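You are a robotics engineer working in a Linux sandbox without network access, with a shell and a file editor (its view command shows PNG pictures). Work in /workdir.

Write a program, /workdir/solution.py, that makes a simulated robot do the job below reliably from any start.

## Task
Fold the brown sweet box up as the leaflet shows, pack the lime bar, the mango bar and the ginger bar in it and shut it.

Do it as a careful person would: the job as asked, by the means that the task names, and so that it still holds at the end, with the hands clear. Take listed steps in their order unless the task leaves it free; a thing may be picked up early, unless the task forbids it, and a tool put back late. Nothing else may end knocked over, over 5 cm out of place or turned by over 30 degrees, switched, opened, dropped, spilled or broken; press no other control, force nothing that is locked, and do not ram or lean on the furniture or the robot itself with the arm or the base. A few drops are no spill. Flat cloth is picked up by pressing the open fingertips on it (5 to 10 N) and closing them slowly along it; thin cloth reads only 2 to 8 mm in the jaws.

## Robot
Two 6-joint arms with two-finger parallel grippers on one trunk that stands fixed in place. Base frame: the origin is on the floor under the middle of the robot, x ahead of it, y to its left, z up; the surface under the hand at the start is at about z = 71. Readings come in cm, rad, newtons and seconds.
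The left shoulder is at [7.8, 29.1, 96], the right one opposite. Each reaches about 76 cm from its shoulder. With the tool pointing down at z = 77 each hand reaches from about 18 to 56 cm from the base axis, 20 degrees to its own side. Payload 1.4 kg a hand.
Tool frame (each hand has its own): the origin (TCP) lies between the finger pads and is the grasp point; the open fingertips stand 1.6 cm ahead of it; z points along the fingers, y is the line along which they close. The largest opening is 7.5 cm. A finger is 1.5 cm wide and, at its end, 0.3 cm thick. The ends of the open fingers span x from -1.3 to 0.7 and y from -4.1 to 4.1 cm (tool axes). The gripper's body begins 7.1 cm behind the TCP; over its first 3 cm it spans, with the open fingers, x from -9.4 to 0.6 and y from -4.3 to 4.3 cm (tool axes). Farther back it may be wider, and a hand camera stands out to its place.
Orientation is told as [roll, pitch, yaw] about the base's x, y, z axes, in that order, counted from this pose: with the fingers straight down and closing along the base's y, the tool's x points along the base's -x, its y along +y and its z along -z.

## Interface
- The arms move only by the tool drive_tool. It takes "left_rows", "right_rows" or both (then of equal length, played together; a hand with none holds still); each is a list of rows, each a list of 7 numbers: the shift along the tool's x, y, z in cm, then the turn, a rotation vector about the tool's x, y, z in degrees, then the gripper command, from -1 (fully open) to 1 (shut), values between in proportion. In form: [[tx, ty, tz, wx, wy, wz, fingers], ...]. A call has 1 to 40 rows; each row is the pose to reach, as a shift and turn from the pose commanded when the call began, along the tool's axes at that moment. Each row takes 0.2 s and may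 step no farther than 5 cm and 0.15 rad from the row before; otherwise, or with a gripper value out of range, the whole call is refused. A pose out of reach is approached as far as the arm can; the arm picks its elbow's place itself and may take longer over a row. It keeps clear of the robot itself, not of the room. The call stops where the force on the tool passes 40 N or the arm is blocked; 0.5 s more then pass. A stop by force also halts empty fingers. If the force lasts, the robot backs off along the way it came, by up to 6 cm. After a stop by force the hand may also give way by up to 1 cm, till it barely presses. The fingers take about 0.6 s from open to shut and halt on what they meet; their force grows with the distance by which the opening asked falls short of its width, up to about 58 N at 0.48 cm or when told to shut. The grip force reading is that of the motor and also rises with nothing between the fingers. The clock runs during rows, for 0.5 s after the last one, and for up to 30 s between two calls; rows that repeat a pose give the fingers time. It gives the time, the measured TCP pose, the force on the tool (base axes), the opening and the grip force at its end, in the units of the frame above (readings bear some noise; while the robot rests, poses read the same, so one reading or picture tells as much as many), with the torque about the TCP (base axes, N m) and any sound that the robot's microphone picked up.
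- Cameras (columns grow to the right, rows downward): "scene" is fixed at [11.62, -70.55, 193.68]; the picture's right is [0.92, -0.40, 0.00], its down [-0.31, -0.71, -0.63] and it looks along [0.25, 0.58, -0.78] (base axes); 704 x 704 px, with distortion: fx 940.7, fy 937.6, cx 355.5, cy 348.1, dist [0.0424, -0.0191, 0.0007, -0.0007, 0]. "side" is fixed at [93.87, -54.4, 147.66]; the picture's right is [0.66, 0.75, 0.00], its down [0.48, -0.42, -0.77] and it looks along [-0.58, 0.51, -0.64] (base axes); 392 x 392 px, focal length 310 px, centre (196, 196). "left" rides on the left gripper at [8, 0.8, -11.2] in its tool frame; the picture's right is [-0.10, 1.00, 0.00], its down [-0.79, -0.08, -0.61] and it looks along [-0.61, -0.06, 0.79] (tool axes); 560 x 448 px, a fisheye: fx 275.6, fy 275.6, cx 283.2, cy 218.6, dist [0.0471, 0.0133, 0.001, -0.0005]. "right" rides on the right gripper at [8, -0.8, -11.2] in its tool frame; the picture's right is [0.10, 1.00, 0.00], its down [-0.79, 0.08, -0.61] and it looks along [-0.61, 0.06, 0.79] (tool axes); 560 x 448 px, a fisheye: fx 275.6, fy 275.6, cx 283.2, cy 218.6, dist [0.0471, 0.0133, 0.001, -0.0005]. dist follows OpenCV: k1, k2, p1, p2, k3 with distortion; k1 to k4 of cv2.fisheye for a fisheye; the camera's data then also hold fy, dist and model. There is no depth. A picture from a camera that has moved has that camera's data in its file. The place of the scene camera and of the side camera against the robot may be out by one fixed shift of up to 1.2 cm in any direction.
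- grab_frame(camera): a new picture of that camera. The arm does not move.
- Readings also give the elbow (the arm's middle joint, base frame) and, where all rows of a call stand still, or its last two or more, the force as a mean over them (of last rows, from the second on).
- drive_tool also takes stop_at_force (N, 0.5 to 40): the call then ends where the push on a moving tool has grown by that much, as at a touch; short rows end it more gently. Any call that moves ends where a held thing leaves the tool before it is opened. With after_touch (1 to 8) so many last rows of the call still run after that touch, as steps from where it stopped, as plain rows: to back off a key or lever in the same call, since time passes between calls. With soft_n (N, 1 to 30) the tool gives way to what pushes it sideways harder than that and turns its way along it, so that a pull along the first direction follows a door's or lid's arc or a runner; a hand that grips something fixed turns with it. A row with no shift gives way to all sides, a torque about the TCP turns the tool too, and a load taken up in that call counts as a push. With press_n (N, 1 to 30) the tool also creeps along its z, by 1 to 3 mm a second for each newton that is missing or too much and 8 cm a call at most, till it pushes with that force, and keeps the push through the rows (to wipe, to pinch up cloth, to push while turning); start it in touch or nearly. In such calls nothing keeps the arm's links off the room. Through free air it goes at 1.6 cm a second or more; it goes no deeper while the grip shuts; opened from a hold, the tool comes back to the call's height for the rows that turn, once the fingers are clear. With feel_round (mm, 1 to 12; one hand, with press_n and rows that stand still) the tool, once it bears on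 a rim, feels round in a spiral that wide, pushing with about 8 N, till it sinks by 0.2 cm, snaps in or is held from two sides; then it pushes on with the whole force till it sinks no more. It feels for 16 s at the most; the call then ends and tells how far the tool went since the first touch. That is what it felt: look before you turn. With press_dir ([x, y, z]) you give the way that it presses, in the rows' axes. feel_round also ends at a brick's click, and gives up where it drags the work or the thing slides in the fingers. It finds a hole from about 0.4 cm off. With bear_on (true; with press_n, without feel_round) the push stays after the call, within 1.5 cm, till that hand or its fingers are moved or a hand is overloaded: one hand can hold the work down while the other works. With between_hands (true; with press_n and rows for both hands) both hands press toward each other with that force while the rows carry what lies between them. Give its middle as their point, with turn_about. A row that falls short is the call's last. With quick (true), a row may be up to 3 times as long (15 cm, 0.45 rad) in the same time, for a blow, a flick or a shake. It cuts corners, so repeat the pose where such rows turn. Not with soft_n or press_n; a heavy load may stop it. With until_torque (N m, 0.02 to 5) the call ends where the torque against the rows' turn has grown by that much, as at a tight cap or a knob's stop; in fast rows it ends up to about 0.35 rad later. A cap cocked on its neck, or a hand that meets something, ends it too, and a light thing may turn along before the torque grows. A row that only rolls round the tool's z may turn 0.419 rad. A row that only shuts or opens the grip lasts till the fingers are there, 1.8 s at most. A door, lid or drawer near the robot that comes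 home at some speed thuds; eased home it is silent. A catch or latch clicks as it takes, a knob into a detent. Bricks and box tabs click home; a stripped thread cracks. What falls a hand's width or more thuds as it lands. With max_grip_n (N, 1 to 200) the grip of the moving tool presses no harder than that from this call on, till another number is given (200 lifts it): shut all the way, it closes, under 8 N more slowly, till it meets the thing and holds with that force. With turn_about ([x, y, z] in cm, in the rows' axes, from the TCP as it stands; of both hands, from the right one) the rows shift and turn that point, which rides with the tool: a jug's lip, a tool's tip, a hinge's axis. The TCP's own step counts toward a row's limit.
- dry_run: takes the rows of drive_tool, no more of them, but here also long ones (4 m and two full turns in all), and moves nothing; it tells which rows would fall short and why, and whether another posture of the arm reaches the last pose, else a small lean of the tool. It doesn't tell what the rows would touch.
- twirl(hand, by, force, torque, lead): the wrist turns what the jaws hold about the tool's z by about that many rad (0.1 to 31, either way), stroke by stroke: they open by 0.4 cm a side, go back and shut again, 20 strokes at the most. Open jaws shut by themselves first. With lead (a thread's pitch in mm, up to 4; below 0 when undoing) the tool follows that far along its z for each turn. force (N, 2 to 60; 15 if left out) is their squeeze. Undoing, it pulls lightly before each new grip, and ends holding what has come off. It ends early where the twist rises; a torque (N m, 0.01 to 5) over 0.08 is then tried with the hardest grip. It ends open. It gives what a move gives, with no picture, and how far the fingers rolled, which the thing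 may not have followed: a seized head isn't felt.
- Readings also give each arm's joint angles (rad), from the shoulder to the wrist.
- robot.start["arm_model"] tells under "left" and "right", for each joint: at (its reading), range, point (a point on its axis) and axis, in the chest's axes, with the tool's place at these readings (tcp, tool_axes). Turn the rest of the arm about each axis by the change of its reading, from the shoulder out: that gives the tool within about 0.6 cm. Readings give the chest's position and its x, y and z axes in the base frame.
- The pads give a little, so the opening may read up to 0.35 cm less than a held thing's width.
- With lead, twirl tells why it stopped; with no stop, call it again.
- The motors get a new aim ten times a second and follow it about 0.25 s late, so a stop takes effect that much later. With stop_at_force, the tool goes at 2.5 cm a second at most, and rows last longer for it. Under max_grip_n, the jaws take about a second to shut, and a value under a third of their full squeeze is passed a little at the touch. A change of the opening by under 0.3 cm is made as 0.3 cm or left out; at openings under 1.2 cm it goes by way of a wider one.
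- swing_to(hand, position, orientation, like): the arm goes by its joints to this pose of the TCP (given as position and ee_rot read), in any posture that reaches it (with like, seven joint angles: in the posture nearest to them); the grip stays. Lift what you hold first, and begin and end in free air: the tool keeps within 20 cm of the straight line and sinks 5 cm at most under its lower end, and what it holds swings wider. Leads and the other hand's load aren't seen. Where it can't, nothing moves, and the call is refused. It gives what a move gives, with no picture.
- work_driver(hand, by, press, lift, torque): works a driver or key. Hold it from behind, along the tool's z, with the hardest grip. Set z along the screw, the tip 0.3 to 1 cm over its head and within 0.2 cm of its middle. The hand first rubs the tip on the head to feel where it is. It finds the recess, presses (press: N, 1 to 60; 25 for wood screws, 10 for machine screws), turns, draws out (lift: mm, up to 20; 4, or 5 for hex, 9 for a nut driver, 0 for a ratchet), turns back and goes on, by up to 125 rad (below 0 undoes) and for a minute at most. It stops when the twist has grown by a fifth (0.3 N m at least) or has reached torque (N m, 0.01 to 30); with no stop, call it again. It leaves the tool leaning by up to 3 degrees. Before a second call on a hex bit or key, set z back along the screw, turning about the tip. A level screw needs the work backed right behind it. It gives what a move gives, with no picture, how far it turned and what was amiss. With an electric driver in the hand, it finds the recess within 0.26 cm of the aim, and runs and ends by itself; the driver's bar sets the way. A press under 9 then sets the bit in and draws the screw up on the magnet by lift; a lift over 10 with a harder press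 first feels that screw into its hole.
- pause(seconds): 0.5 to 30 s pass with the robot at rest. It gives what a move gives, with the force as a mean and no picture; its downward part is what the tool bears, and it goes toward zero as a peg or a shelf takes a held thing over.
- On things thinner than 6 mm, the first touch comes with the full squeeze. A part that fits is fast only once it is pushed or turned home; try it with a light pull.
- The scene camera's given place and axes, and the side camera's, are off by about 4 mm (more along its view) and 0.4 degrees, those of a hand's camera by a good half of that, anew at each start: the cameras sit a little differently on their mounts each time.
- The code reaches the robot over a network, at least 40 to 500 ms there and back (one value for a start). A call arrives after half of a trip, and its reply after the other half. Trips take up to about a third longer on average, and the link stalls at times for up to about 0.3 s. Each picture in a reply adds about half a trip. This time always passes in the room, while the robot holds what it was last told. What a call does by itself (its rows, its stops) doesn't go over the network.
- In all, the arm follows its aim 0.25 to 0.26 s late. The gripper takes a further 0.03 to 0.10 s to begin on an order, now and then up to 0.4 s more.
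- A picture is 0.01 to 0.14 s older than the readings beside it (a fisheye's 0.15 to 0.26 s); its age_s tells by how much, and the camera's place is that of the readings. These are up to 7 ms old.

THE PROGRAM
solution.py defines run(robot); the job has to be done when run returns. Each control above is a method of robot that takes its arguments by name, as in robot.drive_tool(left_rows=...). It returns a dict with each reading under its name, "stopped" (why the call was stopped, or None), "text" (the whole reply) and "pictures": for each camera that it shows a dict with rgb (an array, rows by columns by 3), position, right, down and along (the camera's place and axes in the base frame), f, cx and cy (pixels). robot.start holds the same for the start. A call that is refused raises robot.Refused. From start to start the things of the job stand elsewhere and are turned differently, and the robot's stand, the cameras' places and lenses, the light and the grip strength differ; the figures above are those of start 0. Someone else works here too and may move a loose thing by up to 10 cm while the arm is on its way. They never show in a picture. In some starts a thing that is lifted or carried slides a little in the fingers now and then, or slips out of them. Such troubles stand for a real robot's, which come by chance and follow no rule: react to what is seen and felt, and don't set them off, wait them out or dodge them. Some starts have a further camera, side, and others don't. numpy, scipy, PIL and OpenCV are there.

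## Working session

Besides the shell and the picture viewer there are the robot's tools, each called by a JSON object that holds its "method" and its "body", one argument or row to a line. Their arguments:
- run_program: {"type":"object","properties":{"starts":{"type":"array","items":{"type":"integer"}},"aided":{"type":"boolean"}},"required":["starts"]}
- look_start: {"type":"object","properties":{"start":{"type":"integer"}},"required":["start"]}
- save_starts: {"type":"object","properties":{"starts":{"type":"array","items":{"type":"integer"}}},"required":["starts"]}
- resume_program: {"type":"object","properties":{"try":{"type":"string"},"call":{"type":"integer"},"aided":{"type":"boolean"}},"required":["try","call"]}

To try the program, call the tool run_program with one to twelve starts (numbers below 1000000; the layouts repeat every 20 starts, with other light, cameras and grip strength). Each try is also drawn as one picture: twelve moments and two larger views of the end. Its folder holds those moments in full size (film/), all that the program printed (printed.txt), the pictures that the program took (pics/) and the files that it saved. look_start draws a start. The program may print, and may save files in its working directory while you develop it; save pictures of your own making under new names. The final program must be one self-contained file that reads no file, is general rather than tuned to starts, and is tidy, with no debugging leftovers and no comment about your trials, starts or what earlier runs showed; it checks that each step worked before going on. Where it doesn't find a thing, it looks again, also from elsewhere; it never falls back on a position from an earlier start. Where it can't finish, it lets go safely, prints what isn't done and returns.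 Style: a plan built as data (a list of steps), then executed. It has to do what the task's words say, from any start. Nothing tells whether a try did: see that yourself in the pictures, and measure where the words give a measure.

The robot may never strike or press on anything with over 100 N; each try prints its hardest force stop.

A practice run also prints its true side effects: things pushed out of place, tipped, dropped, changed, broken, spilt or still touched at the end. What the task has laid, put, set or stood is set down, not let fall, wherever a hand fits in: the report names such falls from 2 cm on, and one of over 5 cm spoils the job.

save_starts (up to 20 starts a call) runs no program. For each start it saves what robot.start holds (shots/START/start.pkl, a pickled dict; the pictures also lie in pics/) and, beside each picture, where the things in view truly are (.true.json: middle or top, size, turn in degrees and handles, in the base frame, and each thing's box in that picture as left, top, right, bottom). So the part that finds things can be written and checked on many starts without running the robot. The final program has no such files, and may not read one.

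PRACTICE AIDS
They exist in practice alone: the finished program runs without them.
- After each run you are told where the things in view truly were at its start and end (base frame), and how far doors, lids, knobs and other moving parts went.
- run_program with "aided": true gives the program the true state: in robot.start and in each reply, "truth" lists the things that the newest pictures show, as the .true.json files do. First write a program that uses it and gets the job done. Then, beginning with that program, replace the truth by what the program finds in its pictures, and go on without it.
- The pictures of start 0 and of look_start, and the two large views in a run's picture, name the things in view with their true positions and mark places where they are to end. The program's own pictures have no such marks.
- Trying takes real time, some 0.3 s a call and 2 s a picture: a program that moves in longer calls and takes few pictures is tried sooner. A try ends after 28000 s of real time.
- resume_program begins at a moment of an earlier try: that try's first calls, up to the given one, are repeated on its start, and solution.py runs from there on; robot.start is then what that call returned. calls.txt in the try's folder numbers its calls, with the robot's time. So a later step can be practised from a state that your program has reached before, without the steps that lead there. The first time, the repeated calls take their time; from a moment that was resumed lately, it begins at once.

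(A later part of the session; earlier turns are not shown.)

```bash
cd /workdir; cat src/l_front.py; grep -n "DEV\|peek\|where(\|truth" solution.py | head; python3 -m pyflakes solution.py 2>&1 | head; wc solution.py
```

```text
# ---------------------------------------------------------------- the front wall

LATCHED = {'front wall': 89.5, 'wall top': 78, 'inner wall': 101, 'left side': 88.7, 'right side': 88.7,
           'left front ear': 89.6, 'right front ear': 89.6}
SPRUNG = [{'front wall': wall, 'wall top': top, 'inner wall': inner, 'left side': 85, 'right side': 85}
          for wall in (52, 35, 15) for top, inner in ((0, 65), (0, 85), (28, 78), (45, 68))]
# The left hand's push on the ridge and the opening of the right jaws, one after the other.
RIDGE_WORK = [(10, 0), (18, 0), (25, 0), (25, 1.1), (25, 1.4), (25, 0), (28, 1.2), (15, 0), (28, 0), (28, 1.1), (28, 1.8), (28, 0),
              (28, 1.2), (20, 0)]


def brace(rig, hand, push):
    """Lets the hand that holds the box down lean against a push along the box's y."""
    way = rig.holds[hand]
    rig.move(hand, [way.moved(force=way.force - push * rig.world.axes[:, 1])], speed=1.0)


def facing(world, flip, y, z, tilt, gap=0.0, push=0.0, press=0.0, x=0.0):
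    """Fingers that lean toward the lid, the nearer one with its tip at (x, y, z) of the box."""
    closing = world.axes @ (0, cos(tilt), sin(tilt))
    R = frame(world.axes @ (0, sin(tilt), -cos(tilt)), flip * closing)
    return Way(world.at(x, y, z) + gap / 2 * closing, R, gap, world.axes @ (0, push, -press))


def swinging(world, flip, tilt, middle, angle, radius, inward=0.0, onward=0.0):
    """Shut fingers at an angle round a crease of the front, pushing toward it and round it."""
    return facing(world, flip, middle[0] - radius * cos(angle), middle[1] + radius * sin(angle), tilt, 0,
                  inward * cos(angle) + onward * sin(angle), inward * sin(angle) - onward * cos(angle))


def plan_front(rig, strokes, what, tilts=(45, 40, 35)):
    options = [([way for ways in strokes(flip, tilt) for way in ways][::2], -0.004 * abs(tilt - tilts[0]), strokes(flip, tilt))
               for flip in (1, -1) for tilt in tilts]
    return rig.choose('right', options, what)


def push_inner_wall(rig, down, push, back, rest):
    brace(rig, 'left', 2)
    rig.move('right', down, speed=1.5, max_grip_n=10)
    rig.guide('right', push, 5, speed=0.7)
    where(rig, 'right'); peek(rig, 'right')  # DEV
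    rig.wait(4)
    rig.move('right', back, speed=1.2)
    rig.world.stir(0.5)
    rig.world.expect('front wall', rig.world.angle('front wall'), 2)
    rig.world.expect('inner wall', rest, 12)


def raise_inner_wall(rig):
    """Lets the edge of the inner wall ride up the face of the shut fingers, which keeps the front wall down."""
    world = rig.world

    def strokes(flip, tilt):
        def ramp(angle, push=0.0):
            lean = np.interp(angle, (36, 52, 96), (tilt, 28, 6))
            y = -13 - 4.8 * cos(angle) + (4.8 * sin(angle) - 0.8) * sin(lean - 13) / cos(lean - 13)
            return facing(world, flip, y, 0.8, lean, push=push)

        start = world.angle('inner wall')
        down = [facing(world, flip, -18.7, z, tilt) for z in (8, 0.8)]
        push = [ramp(angle, 2) for angle in (26, 34, 42, 52, 62, 74, 86, 96) if angle > min(start, 45)]
        return down, push, [ramp(angle) for angle in (85, 65, 40)] + down[::-1]

    rig.achieve('right', lambda: plan_front(rig, strokes, 'the inner wall'), lambda *ways: push_inner_wall(rig, *ways, 50),
                lambda: world.beyond('inner wall', 41), 'the inner wall does not come up', 3)


def crease_inner_wall(rig):
    """Pushes the inner wall up and right over, while the front wall, not yet creased, stays down."""
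    world = rig.world

    def strokes(flip, tilt):
        def round_crease(*step):
            return swinging(world, flip, tilt, (-12.55, 0.4), *step)

        start = world.angle('inner wall')
        arc = [(45, 3.6, 0, 1), (62, 3.5, 0, 1.5), (82, 3.3, 0, 2), (105, 3.1, 0.3, 2), (130, 3, 0.3, 2), (150, 3, 0.3, 2)]
        _, y, _ = world.local(world.spot('inner wall', 5.0)[0])
        down = [facing(world, flip, min(y, -13) - 1.5, z, tilt) for z in (8, np.interp(start, (40, 60), (2, 2.8)))]
        back = [round_crease(angle, 3) for angle in (125, 95, 65)] + [facing(world, flip, -17, 9, tilt)]
        return down, [round_crease(*step) for step in arc if step[0] > start - 8], back

    raise_inner_wall(rig)
    rig.achieve('right', lambda: plan_front(rig, strokes, 'the inner wall'), lambda *ways: push_inner_wall(rig, *ways, 85),
                lambda: world.beyond('inner wall', 72), 'the inner wall does not stay folded', 2)


def crease_front_wall(rig):
    """Takes the upright inner wall by its faces and lifts it till the front wall's crease gives."""
    world = rig.world

    def strokes(flip, tilt):
        def holding(angle, gap, up=0.0):
            lean = tilt - 0.15 * angle
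            y, z = -7.15 - 5.4 * cos(angle) - 2.2 * sin(lean), 5.4 * sin(angle) + 2.2 * cos(lean)
            return facing(world, flip, y - gap / 2 * cos(lean), z - gap / 2 * sin(lean), lean, gap, up * sin(angle), -up * cos(angle), -2.5)

        start = world.angle('front wall')
        around = holding(start, 4.0)
        over = around.moved(-6 * around.R[:, 2])
        return [over, around], [holding(angle, 0, np.interp(angle, (start, 20), (0, 3))) for angle in np.linspace(start, 36, 6)]

    def act(down, lift):
        brace(rig, 'left', 0)
        rig.move('right', down, speed=1.5, max_grip_n=20)
        rig.move('right', lift[:1], rest=6)
        rig.move('right', lift, speed=0.5, rest=3)
        rig.insist('right', lift[-1], unit(lift[-1].force), 8)
        where(rig, 'right'); peek(rig, 'right')  # DEV
        rig.wait(4)
        rig.move('right', lift[3:4], speed=0.8)
        rig.move('right', [Way(*rig.arms['right'].pose(), 4.5)], rest=3)
        rig.lift_off('right', 6.5)
        world.stir(0.5)
        world.expect('front wall', 18, 10)
        world.expect('inner wall', 65, 12)

    rig.achieve('right', lambda: plan_front(rig, strokes, 'the inner wall', (0, 5, 10)), act, lambda: world.beyond('front wall', 11),
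                'the front wall does not come up')


def raise_front(rig):
    """Pushes the shut fingers under the corner of the creased front wall and swings it upright."""
    world = rig.world

    def strokes(flip, tilt):
        start = world.angle('front wall')
        arc = [(8, 5.6, 0.5, 0), (15, 5.0, 1.5, 1), (30, 4.8, 1.5, 2), (50, 4.4, 0.5, 2.5), (70, 4.0, 0, 2.5), (86, 3.8, 0, 2.5)]
        push = [swinging(world, flip, tilt, (-7.45, 0), *step) for step in arc if step[0] > start - 22]
        low = world.local(push[0].tip)[2]
        outer = min(world.local(world.spot('inner wall', out)[0])[1] for out in (0, 5))
        down = [facing(world, flip, outer - 1.5, z, tilt) for z in (8, low)]
        return down, push, [facing(world, flip, y, z, tilt) for y, z in ((-9.5, 3), (-13, 3), (-15, 10))]

    def act(down, push, back):
        brace(rig, 'left', 2.5)
        rig.move('right', down, speed=1.5, max_grip_n=10)
        rig.move('right', push, speed=0.7, rest=3)
        where(rig, 'right'); peek(rig, 'right')  # DEV
        rig.wait(4)
        rig.move('right', back, speed=1.2)
        world.stir(0.5)
        world.expect('front wall', 46, 12)
        world.expect('inner wall', world.angle('inner wall'), 8)

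    rig.achieve('right', lambda: plan_front(rig, strokes, 'the front wall'), act, lambda: world.beyond('front wall', 35),
                'the front wall does not stay up')


def roll_front(rig):
    """One finger stands the front wall up while the other rolls the inner wall over the ears; then they pinch them."""
    world = rig.world

    def strokes(flip, tilt):
        def behind(angle, radius, lean, gap, push, press):
            y, z = -7.15 - radius * cos(angle) - 0.15 * sin(angle), radius * sin(angle) - 0.15 * cos(angle)
            return facing(world, flip, y, z, lean, gap, push, press)

        start, outer = world.angle('front wall'), world.local(world.spot('wall top', 0.7)[0])[1]
        low = min(3.2, 4.7 * sin(start) - 0.5)
        first = facing(world, flip, outer - 1.2 - 4.4 * cos(tilt), low, tilt, 4.4)
        up = [facing(world, flip, outer + 0.3, low, tilt, 4.4, 1), behind(70, 3.45, tilt, 4.4, 1.5, 0), behind(83, 3.5, tilt, 4.3, 1.8, 0)]
        roll = [(83, 3.3, tilt, 4.0, 1.5, 2.5), (82, 2.7, tilt, 4.0, 1, 5), (82, 2.0, 38, 3.9, 0.5, 7), (85, 1.9, 28, 3.2, 0.5, 7),
                (88, 1.8, 17, 2.3, 1, 6), (90, 1.7, 8, 1.6, 1, 4), (90, 1.6, 0, 1.1, 1, 2)]
        return [first.moved(5.5 * EZ), first], up, [behind(*step) for step in roll]

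    down, up, roll = rig.approach('right', lambda: plan_front(rig, strokes, 'the inner wall'))
    rig.move('right', down, speed=1.5, max_grip_n=30)
    more = rig.guide('right', up, 4, speed=0.8)
    rig.guide('right', roll, 10, more, speed=0.8, spin=0.06)
    where(rig, 'right', 'rolled'); peek(rig, 'right')  # DEV
    return np.sign(roll[-1].R[:, 1] @ world.axes[:, 1])


def pinch_aside(rig, flip):
    """Slides the pinching fingers along the rolled wall, out of the left hand's way. Gives that pinch, or None if it fails."""
    world, arm = rig.world, rig.arms['right']

    def pinching(x, lean):
        way = facing(world, flip, -7.2, 1.6, -0.12 * lean, 1.1, x=x)
        return Way(way.tip, turn(world.axes[:, 1], -lean) @ way.R, 1.8)

    rig.move('right', [pinching(0, 0)], rest=3, max_grip_n=30)
    rig.guide('right', [pinching(-2, 20), pinching(-3.5, 40)], 4, speed=0.8, spin=0.06)
    rig.move('right', [Way(*arm.pose(), 0)], rest=7)
    where(rig, 'right', 'pinch'); peek(rig, 'right')  # DEV
    pinch = Way(*arm.pose(), 0)
    height = world.local(pinch.tip)[2]
    return pinch.moved((1.5 - height) * EZ) if 0.65 < arm.opening < 1.5 and height < 3.4 else None


def press_ridge(rig, pinch, y):
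    """Presses the rolled wall's ridge down, while the right jaws by turns slide the tabs over their slots and ease off."""
    world, clicks = rig.world, rig.clicks

    def ridge(y, z):
        options = [Way(world.at(5.5, y, z), leaning(world.yaw - 90, tilt, -45), 0) for tilt in (25, 30, 35)]
        return rig.choose('left', [([way], -0.2 * k, way) for k, way in enumerate(options)], 'the top of the front wall')

    rig.travel('left', ridge(-4.5, 8.2))
    rig.look('left')
    rig.guide('left', [ridge(y, 6.7)], 2, speed=0.8)
    rig.look('left')
    way = ridge(y, 5.0)
    aside = rig.guide('left', [way.moved(0.7 * EZ)], 2, speed=0.8) * (1, 1, 0)
    rig.move('left', [way.moved(force=aside - 3 * EZ)], speed=0.8, rest=3)
    for force, gap in RIDGE_WORK:
        rig.holds['left'] = way.moved(force=aside - force * (EZ + 0.04 * world.axes[:, 1]))
        rig.move('left', [rig.holds['left']], speed=0.5)
        rig.move('right', [pinch.moved(gap=gap)], rest=5)
        where(rig, 'left', (force, gap, rig.arms['right'].opening, rig.arms['right'].grip, world.local(rig.arms['right'].pose()[0]))); peek(rig, 'left', 'front wall', 'wall top', 'inner wall')  # DEV
        if rig.clicks > clicks:
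            break
    rig.lift_off('left', 6)
    where(rig, 'right', 'latched'); peek(rig, 'right')  # DEV


def latch_front(rig):
    """Rolls the front wall over the ears till its tabs click home."""
    world, clicks = rig.world, rig.clicks
    if not world.beyond('front wall', 30):
        raise_front(rig)
    pinch = pinch_aside(rig, roll_front(rig))
    if pinch:
        rig.lift_off('left', 6)
        world.assume({**LATCHED, 'wall top': 58, 'inner wall': 121}, 1.5)
        for y in (-6.5, -6.25, -6.75):
            if rig.clicks == clicks:
                world.stir(0.6, 2, 0.5)
                press_ridge(rig, pinch, y)
    if 'left' in rig.holds:
        rig.lift_off('left', 6)
    rig.park('left')
    here = Way(*rig.arms['right'].pose(), 4 if rig.clicks > clicks else OPEN)
    rig.move('right', [here], rest=4)
    rig.move('right', [rig.arms['right'].within_reach(here.moved(7 * EZ))], speed=1.5)
    rig.park('right')
    world.stir(0.6, 2)
    if rig.clicks > clicks:
        for panel, angle in LATCHED.items():
            world.lock(panel, angle)
    rig.survey('left', () if rig.clicks > clicks else SPRUNG)
    if not world.beyond('front wall', 84):
        raise Failed('the tabs of the front wall do not click home')
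403:        s = (eyes[..., 2] / np.where(np.abs(across) < 1e-6, 1e-6, across)).clip(-1, 9)
406:        ahead = np.where(hit, (1 - s) * np.linalg.norm(points, axis=1), -np.inf)
495:        near = middle + HALF_CARD * np.where(fold[:, None], corner, np.where(crease[:, None], aside, face))
496:        far = np.where(crease[:, None], near, middle - HALF_CARD * face)
499:        own, rim, behind = light[owner], 0.75 * (out @ R0[:, 2]).clip(0, 1), np.where(np.isinf(ahead), 0.2, light[met])
507:        keep, step = np.flatnonzero(shown) % len(pick), np.r_[own - np.where(cut, rim, behind[1]), rim - behind[2]][shown]
512:        self.aside = aside[keep] * np.where(self.outline | (step > -0.25), 1, -1)[:, None]
539:        rise = np.where(self.signed[:, None] | (image is not view.tan), inner - outer, np.abs(inner - outer))
566:        merit = np.where(self.outline, support - 0.35 - 0.5 * card_beyond, 0.6 * (support - 0.25))
677:        weight = edges.weight * in_sight * np.where(edges.outline, 1, edges.sure * (0.25 + 0.5 * support))
python3.13: No module named pyflakes
  2211  13768 108075 solution.py
```

```bash
cd /workdir; cp -r src src_ctx19_b082; cp solution.py final_082.py
```

```text
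(no output)
```

{"method": "run_program", "body": {
  "starts": [40,41,42,43,44,45,46,47,48,49,50,51]
}}

```text
start 40: the program ran to its end; ended at 1233 s after 563 calls; force stops 0; side effects: none; picture: runs/082_start40/film.png
truly, at the start (base frame, cm): brown sweet box middle [49.3, 15.8, 73.1], turned 12.0 degrees; lime bar middle [41.6, -11.0, 74.7], turned -95.0 degrees; brown sweet box inside top [49.3, 16.0, 73.3], turned 12.0 degrees; mango bar middle [49.6, -11.7, 74.7], turned -95.0 degrees; ginger bar middle [57.6, -12.4, 74.7], turned -95.0 degrees; brown sweet box left back ear middle [37.1, 23.0, 73.1], turned to 0.0 degrees (shut 90.0, open 0.0); brown sweet box left side middle [39.0, 13.7, 73.1], turned to -0.0 degrees (shut 90.0, open 0.0); wooden tray middle [28.0, -41.5, 74.1], turned 0.0 degrees; brown sweet box left lid wing middle [36.3, 32.4, 73.1], turned to 0.0 degrees (shut 90.0, open 0.0); brown sweet box back wall middle [47.4, 25.2, 73.1], turned to -0.0 degrees (shut 90.0, open 0.0); brown sweet box left front ear middle [41.0, 4.2, 73.1], turned to -0.0 degrees (shut 90.0, open 0.0); brown sweet box lid middle [45.6, 34.0, 73.1], turned to 0.0 degrees (shut 90.0, open 0.0); brown sweet box front wall middle [51.2, 6.5, 73.1], turned to -0.0 degrees (shut 90.0, open 0.0); brown sweet box wall top middle [51.8, 3.9, 73.1], turned to -0.0 degrees (shut 90.0, open 0.0); brown sweet box right back ear middle [57.7, 27.2, 73.1], turned to 0.0 degrees (shut 90.0, open 0.0); brown sweet box inner wall middle [52.3, 1.3, 73.1], turned to 0.0 degrees (shut 90.0, open 0.0)
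truly, at the end (base frame, cm): brown sweet box middle [40.0, 16.9, 73.2], turned -10.0 degrees; lime bar middle [41.6, -11.0, 74.7], turned -95.0 degrees; brown sweet box inside top [40.1, 17.0, 73.3], turned -10.0 degrees; mango bar middle [49.6, -11.7, 74.7], turned -95.0 degrees; ginger bar middle [57.6, -12.4, 74.7], turned -95.0 degrees; wooden tray middle [28.0, -41.5, 74.1], turned 0.0 degrees; brown sweet box left lid wing middle [33.9, 37.0, 73.2], turned to 0.2 degrees (shut 90.0, open 0.0); brown sweet box left back ear middle [35.6, 24.7, 75.8], turned to 86.0 degrees (shut 90.0, open 0.0); brown sweet box lid middle [43.2, 35.1, 73.1], turned to 0.0 degrees (shut 90.0, open 0.0); brown sweet box lid flap middle [44.6, 43.5, 73.2], turned to 0.0 degrees (shut 90.0, open 0.0); brown sweet box left side middle [31.8, 18.3, 75.5], turned to 84.2 degrees (shut 90.0, open 0.0); brown sweet box back wall middle [41.7, 26.2, 73.2], turned to -0.0 degrees (shut 90.0, open 0.0); brown sweet box right lid wing middle [52.6, 33.8, 73.2], turned to 0.9 degrees (shut 90.0, open 0.0); brown sweet box right back ear middle [51.9, 24.4, 73.6], turned to -0.8 degrees (shut 90.0, open 0.0); brown sweet box left front ear middle [29.3, 9.0, 75.4], turned to -17.6 degrees (shut 90.0, open 0.0); brown sweet box right side middle [50.4, 15.1, 73.7], turned to 13.0 degrees (shut 90.0, open 0.0)
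truly, parts that move: brown sweet box left back ear turns from 90 (shut) to 0 (open) degrees: 0 at the start, -41.6 to 148.7 on the way, 86 at the end; brown sweet box left side turns from 90 (shut) to 0 (open) degrees: -0 at the start, -0 to 150.1 on the way, 84.2 at the end; brown sweet box left lid wing turns from 90 (shut) to 0 (open) degrees: 0 at the start, 0 to 0.3 on the way, 0.2 at the end; brown sweet box back wall turns from 90 (shut) to 0 (open) degrees: -0 at the start, -0.2 to 2.9 on the way, -0 at the end; brown sweet box left front ear turns from 90 (shut) to 0 (open) degrees: -0 at the start, -41.6 to 0.2 on the way, -17.6 at the end; brown sweet box lid turns from 90 (shut) to 0 (open) degrees: 0 at the start, -0.2 to 0.1 on the way, 0 at the end; brown sweet box front wall turns from 90 (shut) to 0 (open) degrees: -0 at the start, -0.2 to 0.3 on the way, 0.1 at the end; brown sweet box wall top turns from 90 (shut) to 0 (open) degrees: -0 at the start, -0.2 to 1.8 on the way, -0.1 at the end
Done: find the blank
Done: fold the left side up
Done: press the left side over
Done: start the crease of the inner wall
Done: fold the right side up
Done: press the right side over
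Done: look with the right hand
Done: fold the left back ear in
fold the right back ear in: the right back ear does not stay folded
fold the right back ear in: the right back ear does not stay folded
fold the right back ear in: the right back ear does not stay folded
Not done: fold the right back ear in; fold the left front ear in; fold the right front ear in; crease the inner wall; crease the front wall; fold the front wall up; stand the right side upright; roll the front wall into its slots; fold the right wing in; fold the left wing in; fold the flap of the lid in; crease the back wall; fold the back wall up; pack the lime bar; pack the mango bar; pack the ginger bar; shut the box

start 41: the program ran to its end; ended at 2285 s after 1198 calls; force stops 2, the hardest at 40 N; side effects: none; picture: runs/082_start41/film.png
truly, at the start (base frame, cm): brown sweet box middle [48.5, 18.4, 73.1], turned -6.0 degrees; lime bar middle [40.9, -11.4, 74.7], turned -91.0 degrees; brown sweet box inside top [48.5, 18.5, 73.3], turned -6.0 degrees; mango bar middle [48.9, -11.4, 74.7], turned -91.0 degrees; ginger bar middle [56.9, -11.5, 74.7], turned -91.0 degrees; brown sweet box left side middle [38.0, 19.6, 73.1], turned to -0.0 degrees (shut 90.0, open 0.0); brown sweet box left back ear middle [39.1, 29.0, 73.1], turned to 0.0 degrees (shut 90.0, open 0.0); brown sweet box left front ear middle [36.9, 9.9, 73.1], turned to -0.0 degrees (shut 90.0, open 0.0); wooden tray middle [28.0, -41.5, 74.1], turned 0.0 degrees; brown sweet box front wall middle [47.4, 8.9, 73.1], turned to -0.0 degrees (shut 90.0, open 0.0); brown sweet box back wall middle [49.5, 27.8, 73.1], turned to -0.0 degrees (shut 90.0, open 0.0); brown sweet box wall top middle [47.1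, 6.2, 73.1], turned to -0.0 degrees (shut 90.0, open 0.0); brown sweet box left lid wing middle [41.2, 38.2, 73.1], turned to 0.0 degrees (shut 90.0, open 0.0); brown sweet box inner wall middle [46.8, 3.6, 73.1], turned to 0.0 degrees (shut 90.0, open 0.0); brown sweet box lid middle [50.6, 36.8, 73.1], turned to 0.0 degrees (shut 90.0, open 0.0); brown sweet box right side middle [58.9, 17.2, 73.1], turned to -0.0 degrees (shut 90.0, open 0.0)
truly, at the end (base frame, cm): brown sweet box middle [43.4, 11.8, 73.1], turned -12.0 degrees; lime bar middle [48.0, 11.7, 74.1], turned -103.0 degrees; brown sweet box inside top [43.4, 12.0, 73.3], turned -12.0 degrees; mango bar middle [44.1, 12.3, 74.1], turned -99.0 degrees; ginger bar middle [39.4, 13.7, 74.1], turned -102.0 degrees; wooden tray middle [28.0, -41.5, 74.1], turned 0.0 degrees; brown sweet box left back ear middle [39.4, 19.7, 75.5], turned to 89.4 degrees (shut 90.0, open 0.0); brown sweet box back wall middle [44.9, 18.9, 75.5], turned to 87.5 degrees (shut 90.0, open 0.0); brown sweet box left lid wing middle [36.2, 13.9, 75.8], turned to 96.1 degrees (shut 90.0, open 0.0); brown sweet box left side middle [35.4, 13.5, 75.5], turned to 89.6 degrees (shut 90.0, open 0.0); brown sweet box lid middle [43.5, 12.5, 77.6], turned to 94.7 degrees (shut 90.0, open 0.0); brown sweet box right back ear middle [50.2, 17.4, 75.5], turned to 89.5 degrees (shut 90.0, open 0.0); brown sweet box left front ear middle [36.8, 6.2, 75.5], turned to 89.6 degrees (shut 90.0, open 0.0); brown sweet box wall top middle [42.0, 5.1, 77.9], turned to 80.7 degrees (shut 90.0, open 0.0); sweets board middle [48.9, -11.4, 73.4], turned -91.0 degrees; brown sweet box right lid wing middle [51.0, 10.7, 75.8], turned to 90.3 degrees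 (shut 90.0, open 0.0)
truly, parts that move: brown sweet box left side turns from 90 (shut) to 0 (open) degrees: -0 at the start, -0 to 153.2 on the way, 89.6 at the end; brown sweet box left back ear turns from 90 (shut) to 0 (open) degrees: 0 at the start, -53.2 to 144.6 on the way, 89.4 at the end; brown sweet box left front ear turns from 90 (shut) to 0 (open) degrees: -0 at the start, -53.3 to 145.9 on the way, 89.6 at the end; brown sweet box front wall turns from 90 (shut) to 0 (open) degrees: -0 at the start, -0.1 to 90.6 on the way, 89.5 at the end; brown sweet box back wall turns from 90 (shut) to 0 (open) degrees: -0 at the start, -0.4 to 90.6 on the way, 87.5 at the end; brown sweet box wall top turns from 90 (shut) to 0 (open) degrees: -0 at the start, -0.2 to 82.6 on the way, 80.7 at the end; brown sweet box left lid wing turns from 90 (shut) to 0 (open) degrees: 0 at the start, 0 to 164.7 on the way, 96.1 at the end; brown sweet box inner wall turns from 90 (shut) to 0 (open) degrees: 0 at the start, 0 to 141.8 on the way, 98.3 at the end
Done: find the blank
Done: fold the left side up
Done: press the left side over
Done: start the crease of the inner wall
Done: fold the right side up
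Done: press the right side over
Done: look with the right hand
Done: fold the left back ear in
Done: fold the right back ear in
Done: fold the left front ear in
Done: fold the right front ear in
Done: crease the inner wall
Done: crease the front wall
Done: fold the front wall up
Done: stand the right side upright
Done: roll the front wall into its slots
Done: fold the right wing in
Done: fold the left wing in
Done: fold the flap of the lid in
Done: crease the back wall
Done: fold the back wall up
Done: pack the lime bar
Done: pack the mango bar
Done: pack the ginger bar
Done: shut the box

start 42: the program ran to its end; ended at 1236 s after 635 calls; force stops 1, the hardest at 40 N; side effects: none; picture: runs/082_start42/film.png
truly, at the start (base frame, cm): brown sweet box middle [47.3, 19.5, 73.1], turned 3.0 degrees; lime bar middle [43.4, -10.4, 74.7], turned -103.0 degrees; brown sweet box inside top [47.3, 19.7, 73.3], turned 3.0 degrees; mango bar middle [51.2, -12.2, 74.7], turned -103.0 degrees; ginger bar middle [59.0, -14.0, 74.7], turned -103.0 degrees; brown sweet box left side middle [36.8, 19.0, 73.1], turned to -0.0 degrees (shut 90.0, open 0.0); brown sweet box left front ear middle [37.2, 9.3, 73.1], turned to -0.0 degrees (shut 90.0, open 0.0); brown sweet box left back ear middle [36.3, 28.5, 73.1], turned to 0.0 degrees (shut 90.0, open 0.0); sweets board middle [51.2, -12.2, 73.4], turned -103.0 degrees; brown sweet box front wall middle [47.7, 10.0, 73.1], turned to -0.0 degrees (shut 90.0, open 0.0); brown sweet box back wall middle [46.8, 29.0, 73.1], turned to -0.0 degrees (shut 90.0, open 0.0); brown sweet box wall top middle [47.8, 7.3, 73.1], turned to -0.0 degrees (shut 90.0, open 0.0); brown sweet box inner wall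 middle [48.0, 4.7, 73.1], turned to 0.0 degrees (shut 90.0, open 0.0); brown sweet box left lid wing middle [36.9, 37.9, 73.1], turned to 0.0 degrees (shut 90.0, open 0.0); brown sweet box lid middle [46.4, 38.0, 73.1], turned to 0.0 degrees (shut 90.0, open 0.0); brown sweet box right side middle [57.8, 20.0, 73.1], turned to -0.0 degrees (shut 90.0, open 0.0)
truly, at the end (base frame, cm): brown sweet box middle [40.2, 17.2, 73.2], turned -10.0 degrees; lime bar middle [43.4, -10.4, 74.7], turned -103.0 degrees; brown sweet box inside top [40.2, 17.4, 73.3], turned -10.0 degrees; mango bar middle [51.2, -12.2, 74.7], turned -103.0 degrees; ginger bar middle [59.0, -14.0, 74.7], turned -103.0 degrees; brown sweet box left lid wing middle [34.1, 37.4, 73.2], turned to 0.1 degrees (shut 90.0, open 0.0); wooden tray middle [28.0, -41.5, 74.1], turned 0.0 degrees; brown sweet box left back ear middle [35.7, 25.1, 75.8], turned to 85.4 degrees (shut 90.0, open 0.0); brown sweet box lid middle [43.4, 35.5, 73.1], turned to 0.0 degrees (shut 90.0, open 0.0); brown sweet box lid flap middle [44.8, 43.9, 73.1], turned to 0.0 degrees (shut 90.0, open 0.0); brown sweet box left side middle [31.9, 18.6, 75.5], turned to 84.0 degrees (shut 90.0, open 0.0); brown sweet box back wall middle [41.8, 26.6, 73.1], turned to -0.0 degrees (shut 90.0, open 0.0); brown sweet box right back ear middle [47.5, 22.8, 76.1], turned to 90.8 degrees (shut 90.0, open 0.0); brown sweet box right lid wing middle [52.8, 34.1, 73.2], turned to 0.0 degrees (shut 90.0, open 0.0); brown sweet box left front ear middle [33.6, 11.2, 75.8], turned to 84.5 degrees (shut 90.0, open 0.0); brown sweet box right side middle [48.9, 15.7, 75.4], turned to 75.0 degrees (shut 90.0, open 0.0)
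truly, parts that move: brown sweet box left side turns from 90 (shut) to 0 (open) degrees: -0 at the start, -0 to 149.5 on the way, 84 at the end; brown sweet box left front ear turns from 90 (shut) to 0 (open) degrees: -0 at the start, -39.2 to 145.9 on the way, 84.5 at the end; brown sweet box left back ear turns from 90 (shut) to 0 (open) degrees: 0 at the start, -39.2 to 147.5 on the way, 85.4 at the end; brown sweet box front wall turns from 90 (shut) to 0 (open) degrees: -0 at the start, -0.2 to 0.4 on the way, 0.2 at the end; brown sweet box back wall turns from 90 (shut) to 0 (open) degrees: -0 at the start, -0.3 to 0.1 on the way, -0 at the end; brown sweet box wall top turns from 90 (shut) to 0 (open) degrees: -0 at the start, -3.7 to 3.3 on the way, -1.6 at the end; brown sweet box inner wall turns from 90 (shut) to 0 (open) degrees: 0 at the start, 0 to 35.2 on the way, 12.8 at the end; brown sweet box left lid wing turns from 90 (shut) to 0 (open) degrees: 0 at the start, 0 to 0.1 on the way, 0.1 at the end
Done: find the blank
Done: fold the left side up
Done: press the left side over
Done: start the crease of the inner wall
Done: fold the right side up
Done: press the right side over
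Done: look with the right hand
Done: fold the left back ear in
Done: fold the right back ear in
Done: fold the left front ear in
Done: fold the right front ear in
crease the inner wall: the inner wall does not come up
crease the inner wall: the inner wall does not come up
crease the inner wall: the inner wall does not come up
Not done: crease the inner wall; crease the front wall; fold the front wall up; stand the right side upright; roll the front wall into its slots; fold the right wing in; fold the left wing in; fold the flap of the lid in; crease the back wall; fold the back wall up; pack the lime bar; pack the mango bar; pack the ginger bar; shut the box

start 43: the program ran to its end; ended at 2036 s after 1067 calls; force stops 0; side effects: none; picture: runs/082_start43/film.png
truly, at the start (base frame, cm): brown sweet box middle [45.2, 17.2, 73.1], turned -30.0 degrees; lime bar middle [44.4, -10.8, 74.7], turned -101.0 degrees; brown sweet box inside top [45.3, 17.3, 73.3], turned -30.0 degrees; mango bar middle [52.3, -12.3, 74.7], turned -101.0 degrees; ginger bar middle [60.1, -13.8, 74.7], turned -101.0 degrees; sweets board middle [52.3, -12.3, 73.4], turned -101.0 degrees; brown sweet box left front ear middle [31.2, 13.9, 73.1], turned to -0.0 degrees (shut 90.0, open 0.0); brown sweet box left side middle [36.0, 22.4, 73.1], turned to -0.0 degrees (shut 90.0, open 0.0); brown sweet box inner wall middle [37.8, 4.3, 73.1], turned to 0.0 degrees (shut 90.0, open 0.0); brown sweet box front wall middle [40.5, 8.9, 73.1], turned to -0.0 degrees (shut 90.0, open 0.0); brown sweet box wall top middle [39.2, 6.6, 73.1], turned to -0.0 degrees (shut 90.0, open 0.0); brown sweet box right front ear middle [49.5, 3.5, 73.1], turned to -0.0 degrees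 (shut 90.0, open 0.0); brown sweet box left back ear middle [40.7, 30.6, 73.1], turned to 0.0 degrees (shut 90.0, open 0.0); wooden tray middle [28.0, -41.5, 74.1], turned 0.0 degrees; brown sweet box back wall middle [49.9, 25.5, 73.1], turned to -0.0 degrees (shut 90.0, open 0.0); brown sweet box right side middle [54.3, 12.0, 73.1], turned to -0.0 degrees (shut 90.0, open 0.0)
truly, at the end (base frame, cm): brown sweet box middle [41.9, 9.2, 73.1], turned -13.0 degrees; lime bar middle [46.2, 8.6, 74.1], turned -103.0 degrees; brown sweet box inside top [41.9, 9.4, 73.3], turned -13.0 degrees; mango bar middle [42.0, 9.7, 74.1], turned -103.0 degrees; ginger bar middle [37.4, 10.5, 74.1], turned -103.0 degrees; wooden tray middle [28.0, -41.5, 74.1], turned 0.0 degrees; brown sweet box left back ear middle [38.0, 17.1, 75.5], turned to 89.5 degrees (shut 90.0, open 0.0); brown sweet box back wall middle [43.5, 16.3, 75.5], turned to 87.5 degrees (shut 90.0, open 0.0); brown sweet box left lid wing middle [34.5, 11.4, 75.8], turned to 92.2 degrees (shut 90.0, open 0.0); brown sweet box left side middle [33.9, 11.0, 75.5], turned to 89.6 degrees (shut 90.0, open 0.0); brown sweet box lid middle [42.0, 9.9, 77.6], turned to 94.7 degrees (shut 90.0, open 0.0); brown sweet box right back ear middle [48.8, 14.7, 75.5], turned to 89.4 degrees (shut 90.0, open 0.0); brown sweet box left front ear middle [35.2, 3.7, 75.5], turned to 89.6 degrees (shut 90.0, open 0.0); sweets board middle [52.3, -12.3, 73.4], turned -101.0 degrees; brown sweet box wall top middle [40.4, 2.5, 77.9], turned to 80.3 degrees (shut 90.0, open 0.0); brown sweet box right lid wing middle [49.3, 8.0, 75.8], turned to 95.4 degrees (shut 90.0, open 0.0)
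truly, parts that move: brown sweet box left front ear turns from 90 (shut) to 0 (open) degrees: -0 at the start, -19.4 to 151.6 on the way, 89.6 at the end; brown sweet box left side turns from 90 (shut) to 0 (open) degrees: -0 at the start, -0 to 143.1 on the way, 89.6 at the end; brown sweet box inner wall turns from 90 (shut) to 0 (open) degrees: 0 at the start, 0 to 145.2 on the way, 98.8 at the end; brown sweet box front wall turns from 90 (shut) to 0 (open) degrees: -0 at the start, -0.4 to 90.6 on the way, 89.5 at the end; brown sweet box wall top turns from 90 (shut) to 0 (open) degrees: -0 at the start, -0.3 to 82.4 on the way, 80.3 at the end; brown sweet box right front ear turns from 90 (shut) to 0 (open) degrees: -0 at the start, -2.8 to 144.4 on the way, 89.6 at the end; brown sweet box left back ear turns from 90 (shut) to 0 (open) degrees: 0 at the start, -19.4 to 147.2 on the way, 89.5 at the end; brown sweet box back wall turns from 90 (shut) to 0 (open) degrees: -0 at the start, -0.4 to 90.6 on the way, 87.5 at the end
Done: find the blank
Done: fold the left side up
Done: press the left side over
Done: start the crease of the inner wall
Done: fold the right side up
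Done: press the right side over
Done: look with the right hand
Done: fold the left back ear in
Done: fold the right back ear in
Done: fold the left front ear in
Done: fold the right front ear in
Done: crease the inner wall
Done: crease the front wall
Done: fold the front wall up
Done: stand the right side upright
Done: roll the front wall into its slots
Done: fold the right wing in
Done: fold the left wing in
Done: fold the flap of the lid in
Done: crease the back wall
Done: fold the back wall up
Done: pack the lime bar
Done: pack the mango bar
Done: pack the ginger bar
Done: shut the box

start 44: the program ran to its end; ended at 2141 s after 1081 calls; force stops 1, the hardest at 40 N; side effects: none; picture: runs/082_start44/film.png
truly, at the start (base frame, cm): brown sweet box middle [49.6, 17.6, 73.1], turned 24.0 degrees; lime bar middle [43.4, -11.4, 74.7], turned -87.0 degrees; brown sweet box inside top [49.6, 17.7, 73.3], turned 24.0 degrees; mango bar middle [51.4, -11.0, 74.7], turned -87.0 degrees; ginger bar middle [59.4, -10.5, 74.7], turned -87.0 degrees; brown sweet box left back ear middle [36.2, 22.1, 73.1], turned to 0.0 degrees (shut 90.0, open 0.0); brown sweet box left side middle [40.0, 13.4, 73.1], turned to -0.0 degrees (shut 90.0, open 0.0); brown sweet box back wall middle [45.8, 26.3, 73.1], turned to -0.0 degrees (shut 90.0, open 0.0); brown sweet box left lid wing middle [33.4, 31.0, 73.1], turned to 0.0 degrees (shut 90.0, open 0.0); brown sweet box left front ear middle [43.9, 4.4, 73.1], turned to -0.0 degrees (shut 90.0, open 0.0); sweets board middle [51.4, -11.0, 73.4], turned -87.0 degrees; brown sweet box lid middle [42.2, 34.6, 73.1], turned to 0.0 degrees (shut 90.0, open 0.0); brown sweet box front wall middle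 [53.5, 8.8, 73.1], turned to -0.0 degrees (shut 90.0, open 0.0); brown sweet box wall top middle [54.5, 6.4, 73.1], turned to -0.0 degrees (shut 90.0, open 0.0); brown sweet box right back ear middle [55.5, 30.4, 73.1], turned to 0.0 degrees (shut 90.0, open 0.0); brown sweet box right side middle [59.3, 21.8, 73.1], turned to -0.0 degrees (shut 90.0, open 0.0)
truly, at the end (base frame, cm): brown sweet box middle [43.6, 9.2, 73.1], turned -12.0 degrees; lime bar middle [48.3, 8.5, 74.1], turned -102.0 degrees; brown sweet box inside top [43.7, 9.4, 73.3], turned -12.0 degrees; mango bar middle [44.2, 9.8, 74.1], turned -101.0 degrees; ginger bar middle [39.6, 10.8, 74.1], turned -102.0 degrees; wooden tray middle [28.0, -41.5, 74.1], turned 0.0 degrees; brown sweet box left back ear middle [39.7, 17.0, 75.5], turned to 89.4 degrees (shut 90.0, open 0.0); brown sweet box back wall middle [45.1, 16.3, 75.5], turned to 87.5 degrees (shut 90.0, open 0.0); brown sweet box left lid wing middle [36.4, 11.2, 75.8], turned to 96.2 degrees (shut 90.0, open 0.0); brown sweet box left side middle [35.7, 10.9, 75.5], turned to 89.6 degrees (shut 90.0, open 0.0); brown sweet box lid middle [43.8, 9.9, 77.6], turned to 94.7 degrees (shut 90.0, open 0.0); brown sweet box right back ear middle [50.5, 14.7, 75.5], turned to 89.6 degrees (shut 90.0, open 0.0); brown sweet box left front ear middle [37.1, 3.6, 75.5], turned to 89.6 degrees (shut 90.0, open 0.0); brown sweet box wall top middle [42.2, 2.5, 77.9], turned to 81.6 degrees (shut 90.0, open 0.0); sweets board middle [51.4, -11.0, 73.4], turned -87.0 degrees
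truly, parts that move: brown sweet box left back ear turns from 90 (shut) to 0 (open) degrees: 0 at the start, -37.4 to 146.9 on the way, 89.4 at the end; brown sweet box left side turns from 90 (shut) to 0 (open) degrees: -0 at the start, -0 to 149 on the way, 89.6 at the end; brown sweet box back wall turns from 90 (shut) to 0 (open) degrees: -0 at the start, -1.9 to 90.6 on the way, 87.5 at the end; brown sweet box left lid wing turns from 90 (shut) to 0 (open) degrees: 0 at the start, 0 to 164 on the way, 96.2 at the end; brown sweet box left front ear turns from 90 (shut) to 0 (open) degrees: -0 at the start, -37.5 to 147 on the way, 89.6 at the end; brown sweet box lid turns from 90 (shut) to 0 (open) degrees: 0 at the start, -0.5 to 94.7 on the way, 94.7 at the end; brown sweet box front wall turns from 90 (shut) to 0 (open) degrees: -0 at the start, -0.1 to 90.9 on the way, 89.5 at the end; brown sweet box wall top turns from 90 (shut) to 0 (open) degrees: -0 at the start, -0.2 to 83.6 on the way, 81.6 at the end
Done: find the blank
Done: fold the left side up
Done: press the left side over
Done: start the crease of the inner wall
Done: fold the right side up
Done: press the right side over
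Done: look with the right hand
Done: fold the left back ear in
Done: fold the right back ear in
Done: fold the left front ear in
Done: fold the right front ear in
Done: crease the inner wall
Done: crease the front wall
Done: fold the front wall up
Done: stand the right side upright
Done: roll the front wall into its slots
Done: fold the right wing in
Done: fold the left wing in
Done: fold the flap of the lid in
Done: crease the back wall
Done: fold the back wall up
Done: pack the lime bar
Done: pack the mango bar
Done: pack the ginger bar
Done: shut the box

start 45: the program ran to its end; ended at 2218 s after 1136 calls; force stops 1, the hardest at 40 N; side effects: none; picture: runs/082_start45/film.png
truly, at the start (base frame, cm): brown sweet box middle [47.7, 19.6, 73.1], turned -20.0 degrees; lime bar middle [43.9, -11.5, 74.7], turned -91.0 degrees; brown sweet box inside top [47.7, 19.8, 73.3], turned -20.0 degrees; mango bar middle [51.9, -11.6, 74.7], turned -91.0 degrees; ginger bar middle [59.9, -11.7, 74.7], turned -91.0 degrees; wooden tray middle [28.0, -41.5, 74.1], turned 0.0 degrees; brown sweet box left front ear middle [34.5, 14.0, 73.1], turned to -0.0 degrees (shut 90.0, open 0.0); brown sweet box left side middle [37.7, 23.1, 73.1], turned to -0.0 degrees (shut 90.0, open 0.0); brown sweet box front wall middle [44.5, 10.6, 73.1], turned to -0.0 degrees (shut 90.0, open 0.0); brown sweet box wall top middle [43.6, 8.1, 73.1], turned to -0.0 degrees (shut 90.0, open 0.0); brown sweet box inner wall middle [42.7, 5.6, 73.1], turned to 0.0 degrees (shut 90.0, open 0.0); brown sweet box left back ear middle [40.9, 32.1, 73.1], turned to 0.0 degrees (shut 90.0, open 0.0); brown sweet box back wall middle [50.8, 28.6, 73.1], turned to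 -0.0 degrees (shut 90.0, open 0.0); brown sweet box right front ear middle [54.3, 6.9, 73.1], turned to -0.0 degrees (shut 90.0, open 0.0); brown sweet box right side middle [57.6, 16.1, 73.1], turned to -0.0 degrees (shut 90.0, open 0.0); brown sweet box left lid wing middle [45.0, 40.5, 73.1], turned to 0.0 degrees (shut 90.0, open 0.0)
truly, at the end (base frame, cm): brown sweet box middle [41.5, 11.4, 73.1], turned -12.0 degrees; lime bar middle [45.8, 10.4, 74.1], turned -102.0 degrees; brown sweet box inside top [41.5, 11.6, 73.3], turned -12.0 degrees; mango bar middle [41.8, 11.5, 74.1], turned -103.0 degrees; ginger bar middle [37.1, 12.6, 74.1], turned -102.0 degrees; wooden tray middle [28.0, -41.5, 74.1], turned 0.0 degrees; brown sweet box left back ear middle [37.6, 19.3, 75.5], turned to 89.6 degrees (shut 90.0, open 0.0); brown sweet box back wall middle [43.0, 18.5, 75.5], turned to 87.5 degrees (shut 90.0, open 0.0); brown sweet box left lid wing middle [34.2, 13.5, 75.8], turned to 95.4 degrees (shut 90.0, open 0.0); brown sweet box left side middle [33.5, 13.2, 75.5], turned to 89.6 degrees (shut 90.0, open 0.0); brown sweet box lid middle [41.6, 12.1, 77.6], turned to 94.6 degrees (shut 90.0, open 0.0); brown sweet box right back ear middle [48.3, 17.0, 75.5], turned to 89.6 degrees (shut 90.0, open 0.0); brown sweet box left front ear middle [34.9, 5.9, 75.5], turned to 89.6 degrees (shut 90.0, open 0.0); brown sweet box wall top middle [40.0, 4.7, 77.9], turned to 78.4 degrees (shut 90.0, open 0.0); brown sweet box right lid wing middle [49.0, 10.3, 75.8], turned to 95.2 degrees (shut 90.0, open 0.0); brown sweet box lid flap middle [40.2, 5.6, 75.5], turned to 85.1 degrees (shut 90.0, open 0.0)
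truly, parts that move: brown sweet box left front ear turns from 90 (shut) to 0 (open) degrees: -0 at the start, -51.4 to 145.2 on the way, 89.6 at the end; brown sweet box left side turns from 90 (shut) to 0 (open) degrees: -0 at the start, -0 to 152.6 on the way, 89.6 at the end; brown sweet box front wall turns from 90 (shut) to 0 (open) degrees: -0 at the start, -0.1 to 90.6 on the way, 89.5 at the end; brown sweet box wall top turns from 90 (shut) to 0 (open) degrees: -0 at the start, -0.4 to 80.3 on the way, 78.4 at the end; brown sweet box inner wall turns from 90 (shut) to 0 (open) degrees: 0 at the start, 0 to 140.5 on the way, 100.6 at the end; brown sweet box left back ear turns from 90 (shut) to 0 (open) degrees: 0 at the start, -51.3 to 143.7 on the way, 89.6 at the end; brown sweet box back wall turns from 90 (shut) to 0 (open) degrees: -0 at the start, -0.7 to 90.6 on the way, 87.5 at the end; brown sweet box right front ear turns from 90 (shut) to 0 (open) degrees: -0 at the start, -5.8 to 146.9 on the way, 89.6 at the end
Done: find the blank
Done: fold the left side up
Done: press the left side over
Done: start the crease of the inner wall
Done: fold the right side up
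Done: press the right side over
Done: look with the right hand
Done: fold the left back ear in
Done: fold the right back ear in
Done: fold the left front ear in
Done: fold the right front ear in
Done: crease the inner wall
Done: crease the front wall
Done: fold the front wall up
Done: stand the right side upright
Done: roll the front wall into its slots
Done: fold the right wing in
Done: fold the left wing in
Done: fold the flap of the lid in
Done: crease the back wall
Done: fold the back wall up
Done: pack the lime bar
Done: pack the mango bar
Done: pack the ginger bar
Done: shut the box

start 46: the program ran to its end; ended at 2167 s after 1096 calls; force stops 1, the hardest at 40 N; side effects: none; picture: runs/082_start46/film.png
truly, at the start (base frame, cm): brown sweet box middle [44.9, 15.9, 73.1], turned -26.0 degrees; lime bar middle [44.0, -10.8, 74.7], turned -97.0 degrees; brown sweet box inside top [45.0, 16.1, 73.3], turned -26.0 degrees; mango bar middle [52.0, -11.7, 74.7], turned -97.0 degrees; ginger bar middle [59.9, -12.7, 74.7], turned -97.0 degrees; brown sweet box left side middle [35.4, 20.5, 73.1], turned to -0.0 degrees (shut 90.0, open 0.0); brown sweet box left front ear middle [31.2, 11.7, 73.1], turned to -0.0 degrees (shut 90.0, open 0.0); brown sweet box left back ear middle [39.5, 29.0, 73.1], turned to 0.0 degrees (shut 90.0, open 0.0); wooden tray middle [28.0, -41.5, 74.1], turned 0.0 degrees; brown sweet box front wall middle [40.7, 7.3, 73.1], turned to -0.0 degrees (shut 90.0, open 0.0); brown sweet box wall top middle [39.6, 4.9, 73.1], turned to -0.0 degrees (shut 90.0, open 0.0); brown sweet box back wall middle [49.0, 24.5, 73.1], turned to -0.0 degrees (shut 90.0, open 0.0); brown sweet box inner wall middle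 [38.4, 2.5, 73.1], turned to 0.0 degrees (shut 90.0, open 0.0); brown sweet box left lid wing middle [44.5, 37.0, 73.1], turned to 0.0 degrees (shut 90.0, open 0.0); brown sweet box right side middle [54.4, 11.4, 73.1], turned to -0.0 degrees (shut 90.0, open 0.0); brown sweet box right front ear middle [50.1, 2.6, 73.1], turned to -0.0 degrees (shut 90.0, open 0.0)
truly, at the end (base frame, cm): brown sweet box middle [41.9, 9.6, 73.1], turned -13.0 degrees; lime bar middle [46.1, 8.7, 74.1], turned -104.0 degrees; brown sweet box inside top [41.9, 9.7, 73.3], turned -13.0 degrees; mango bar middle [42.3, 9.7, 74.1], turned -103.0 degrees; ginger bar middle [37.5, 11.0, 74.1], turned -103.0 degrees; wooden tray middle [28.0, -41.5, 74.1], turned 0.0 degrees; brown sweet box left back ear middle [38.0, 17.4, 75.5], turned to 89.5 degrees (shut 90.0, open 0.0); brown sweet box back wall middle [43.5, 16.6, 75.5], turned to 87.5 degrees (shut 90.0, open 0.0); brown sweet box left lid wing middle [34.6, 11.7, 75.8], turned to 93.8 degrees (shut 90.0, open 0.0); brown sweet box left side middle [33.9, 11.3, 75.5], turned to 89.6 degrees (shut 90.0, open 0.0); brown sweet box lid middle [42.1, 10.2, 77.6], turned to 94.7 degrees (shut 90.0, open 0.0); brown sweet box right back ear middle [48.8, 15.0, 75.5], turned to 89.6 degrees (shut 90.0, open 0.0); brown sweet box left front ear middle [35.3, 4.0, 75.5], turned to 89.6 degrees (shut 90.0, open 0.0); sweets board middle [52.0, -11.8, 73.4], turned -97.0 degrees; brown sweet box wall top middle [40.4, 2.9, 77.9], turned to 81.2 degrees (shut 90.0, open 0.0); brown sweet box right lid wing middle [49.5, 8.3, 75.8], turned to 89.9 degrees (shut 90.0, open 0.0)
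truly, parts that move: brown sweet box left side turns from 90 (shut) to 0 (open) degrees: -0 at the start, -0 to 147.9 on the way, 89.6 at the end; brown sweet box left front ear turns from 90 (shut) to 0 (open) degrees: -0 at the start, -32.8 to 146.1 on the way, 89.6 at the end; brown sweet box left back ear turns from 90 (shut) to 0 (open) degrees: 0 at the start, -32.8 to 151.4 on the way, 89.5 at the end; brown sweet box front wall turns from 90 (shut) to 0 (open) degrees: -0 at the start, -0.2 to 90.6 on the way, 89.5 at the end; brown sweet box wall top turns from 90 (shut) to 0 (open) degrees: -0 at the start, -0.3 to 83.3 on the way, 81.2 at the end; brown sweet box back wall turns from 90 (shut) to 0 (open) degrees: -0 at the start, -1.2 to 90.6 on the way, 87.5 at the end; brown sweet box inner wall turns from 90 (shut) to 0 (open) degrees: 0 at the start, 0 to 143.3 on the way, 97.9 at the end; brown sweet box left lid wing turns from 90 (shut) to 0 (open) degrees: 0 at the start, 0 to 161.2 on the way, 93.8 at the end
Done: find the blank
Done: fold the left side up
Done: press the left side over
Done: start the crease of the inner wall
Done: fold the right side up
Done: press the right side over
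Done: look with the right hand
Done: fold the left back ear in
Done: fold the right back ear in
Done: fold the left front ear in
Done: fold the right front ear in
Done: crease the inner wall
Done: crease the front wall
Done: fold the front wall up
Done: stand the right side upright
Done: roll the front wall into its slots
Done: fold the right wing in
Done: fold the left wing in
Done: fold the flap of the lid in
Done: crease the back wall
Done: fold the back wall up
Done: pack the lime bar
Done: pack the mango bar
Done: pack the ginger bar
Done: shut the box

start 47: the program ran to its end; ended at 2841 s after 1215 calls; force stops 0; side effects: none; picture: runs/082_start47/film.png
truly, at the start (base frame, cm): brown sweet box middle [48.1, 16.3, 73.1], turned 14.0 degrees; lime bar middle [42.0, -10.5, 74.7], turned -92.0 degrees; brown sweet box inside top [48.0, 16.4, 73.3], turned 14.0 degrees; mango bar middle [50.0, -10.8, 74.7], turned -92.0 degrees; ginger bar middle [58.0, -11.1, 74.7], turned -92.0 degrees; brown sweet box left side middle [37.9, 13.7, 73.1], turned to -0.0 degrees (shut 90.0, open 0.0); brown sweet box left front ear middle [40.2, 4.3, 73.1], turned to -0.0 degrees (shut 90.0, open 0.0); brown sweet box left back ear middle [35.6, 22.9, 73.1], turned to 0.0 degrees (shut 90.0, open 0.0); wooden tray middle [28.0, -41.5, 74.1], turned 0.0 degrees; brown sweet box front wall middle [50.4, 7.0, 73.1], turned to -0.0 degrees (shut 90.0, open 0.0); brown sweet box back wall middle [45.8, 25.5, 73.1], turned to -0.0 degrees (shut 90.0, open 0.0); brown sweet box wall top middle [51.0, 4.4, 73.1], turned to -0.0 degrees (shut 90.0, open 0.0); brown sweet box left lid wing middle [34.3, 32.2, 73.1], turned to 0.0 degrees (shut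 90.0, open 0.0); brown sweet box inner wall middle [51.7, 1.8, 73.1], turned to 0.0 degrees (shut 90.0, open 0.0); brown sweet box lid middle [43.6, 34.2, 73.1], turned to 0.0 degrees (shut 90.0, open 0.0); brown sweet box right side middle [58.3, 18.8, 73.1], turned to -0.0 degrees (shut 90.0, open 0.0)
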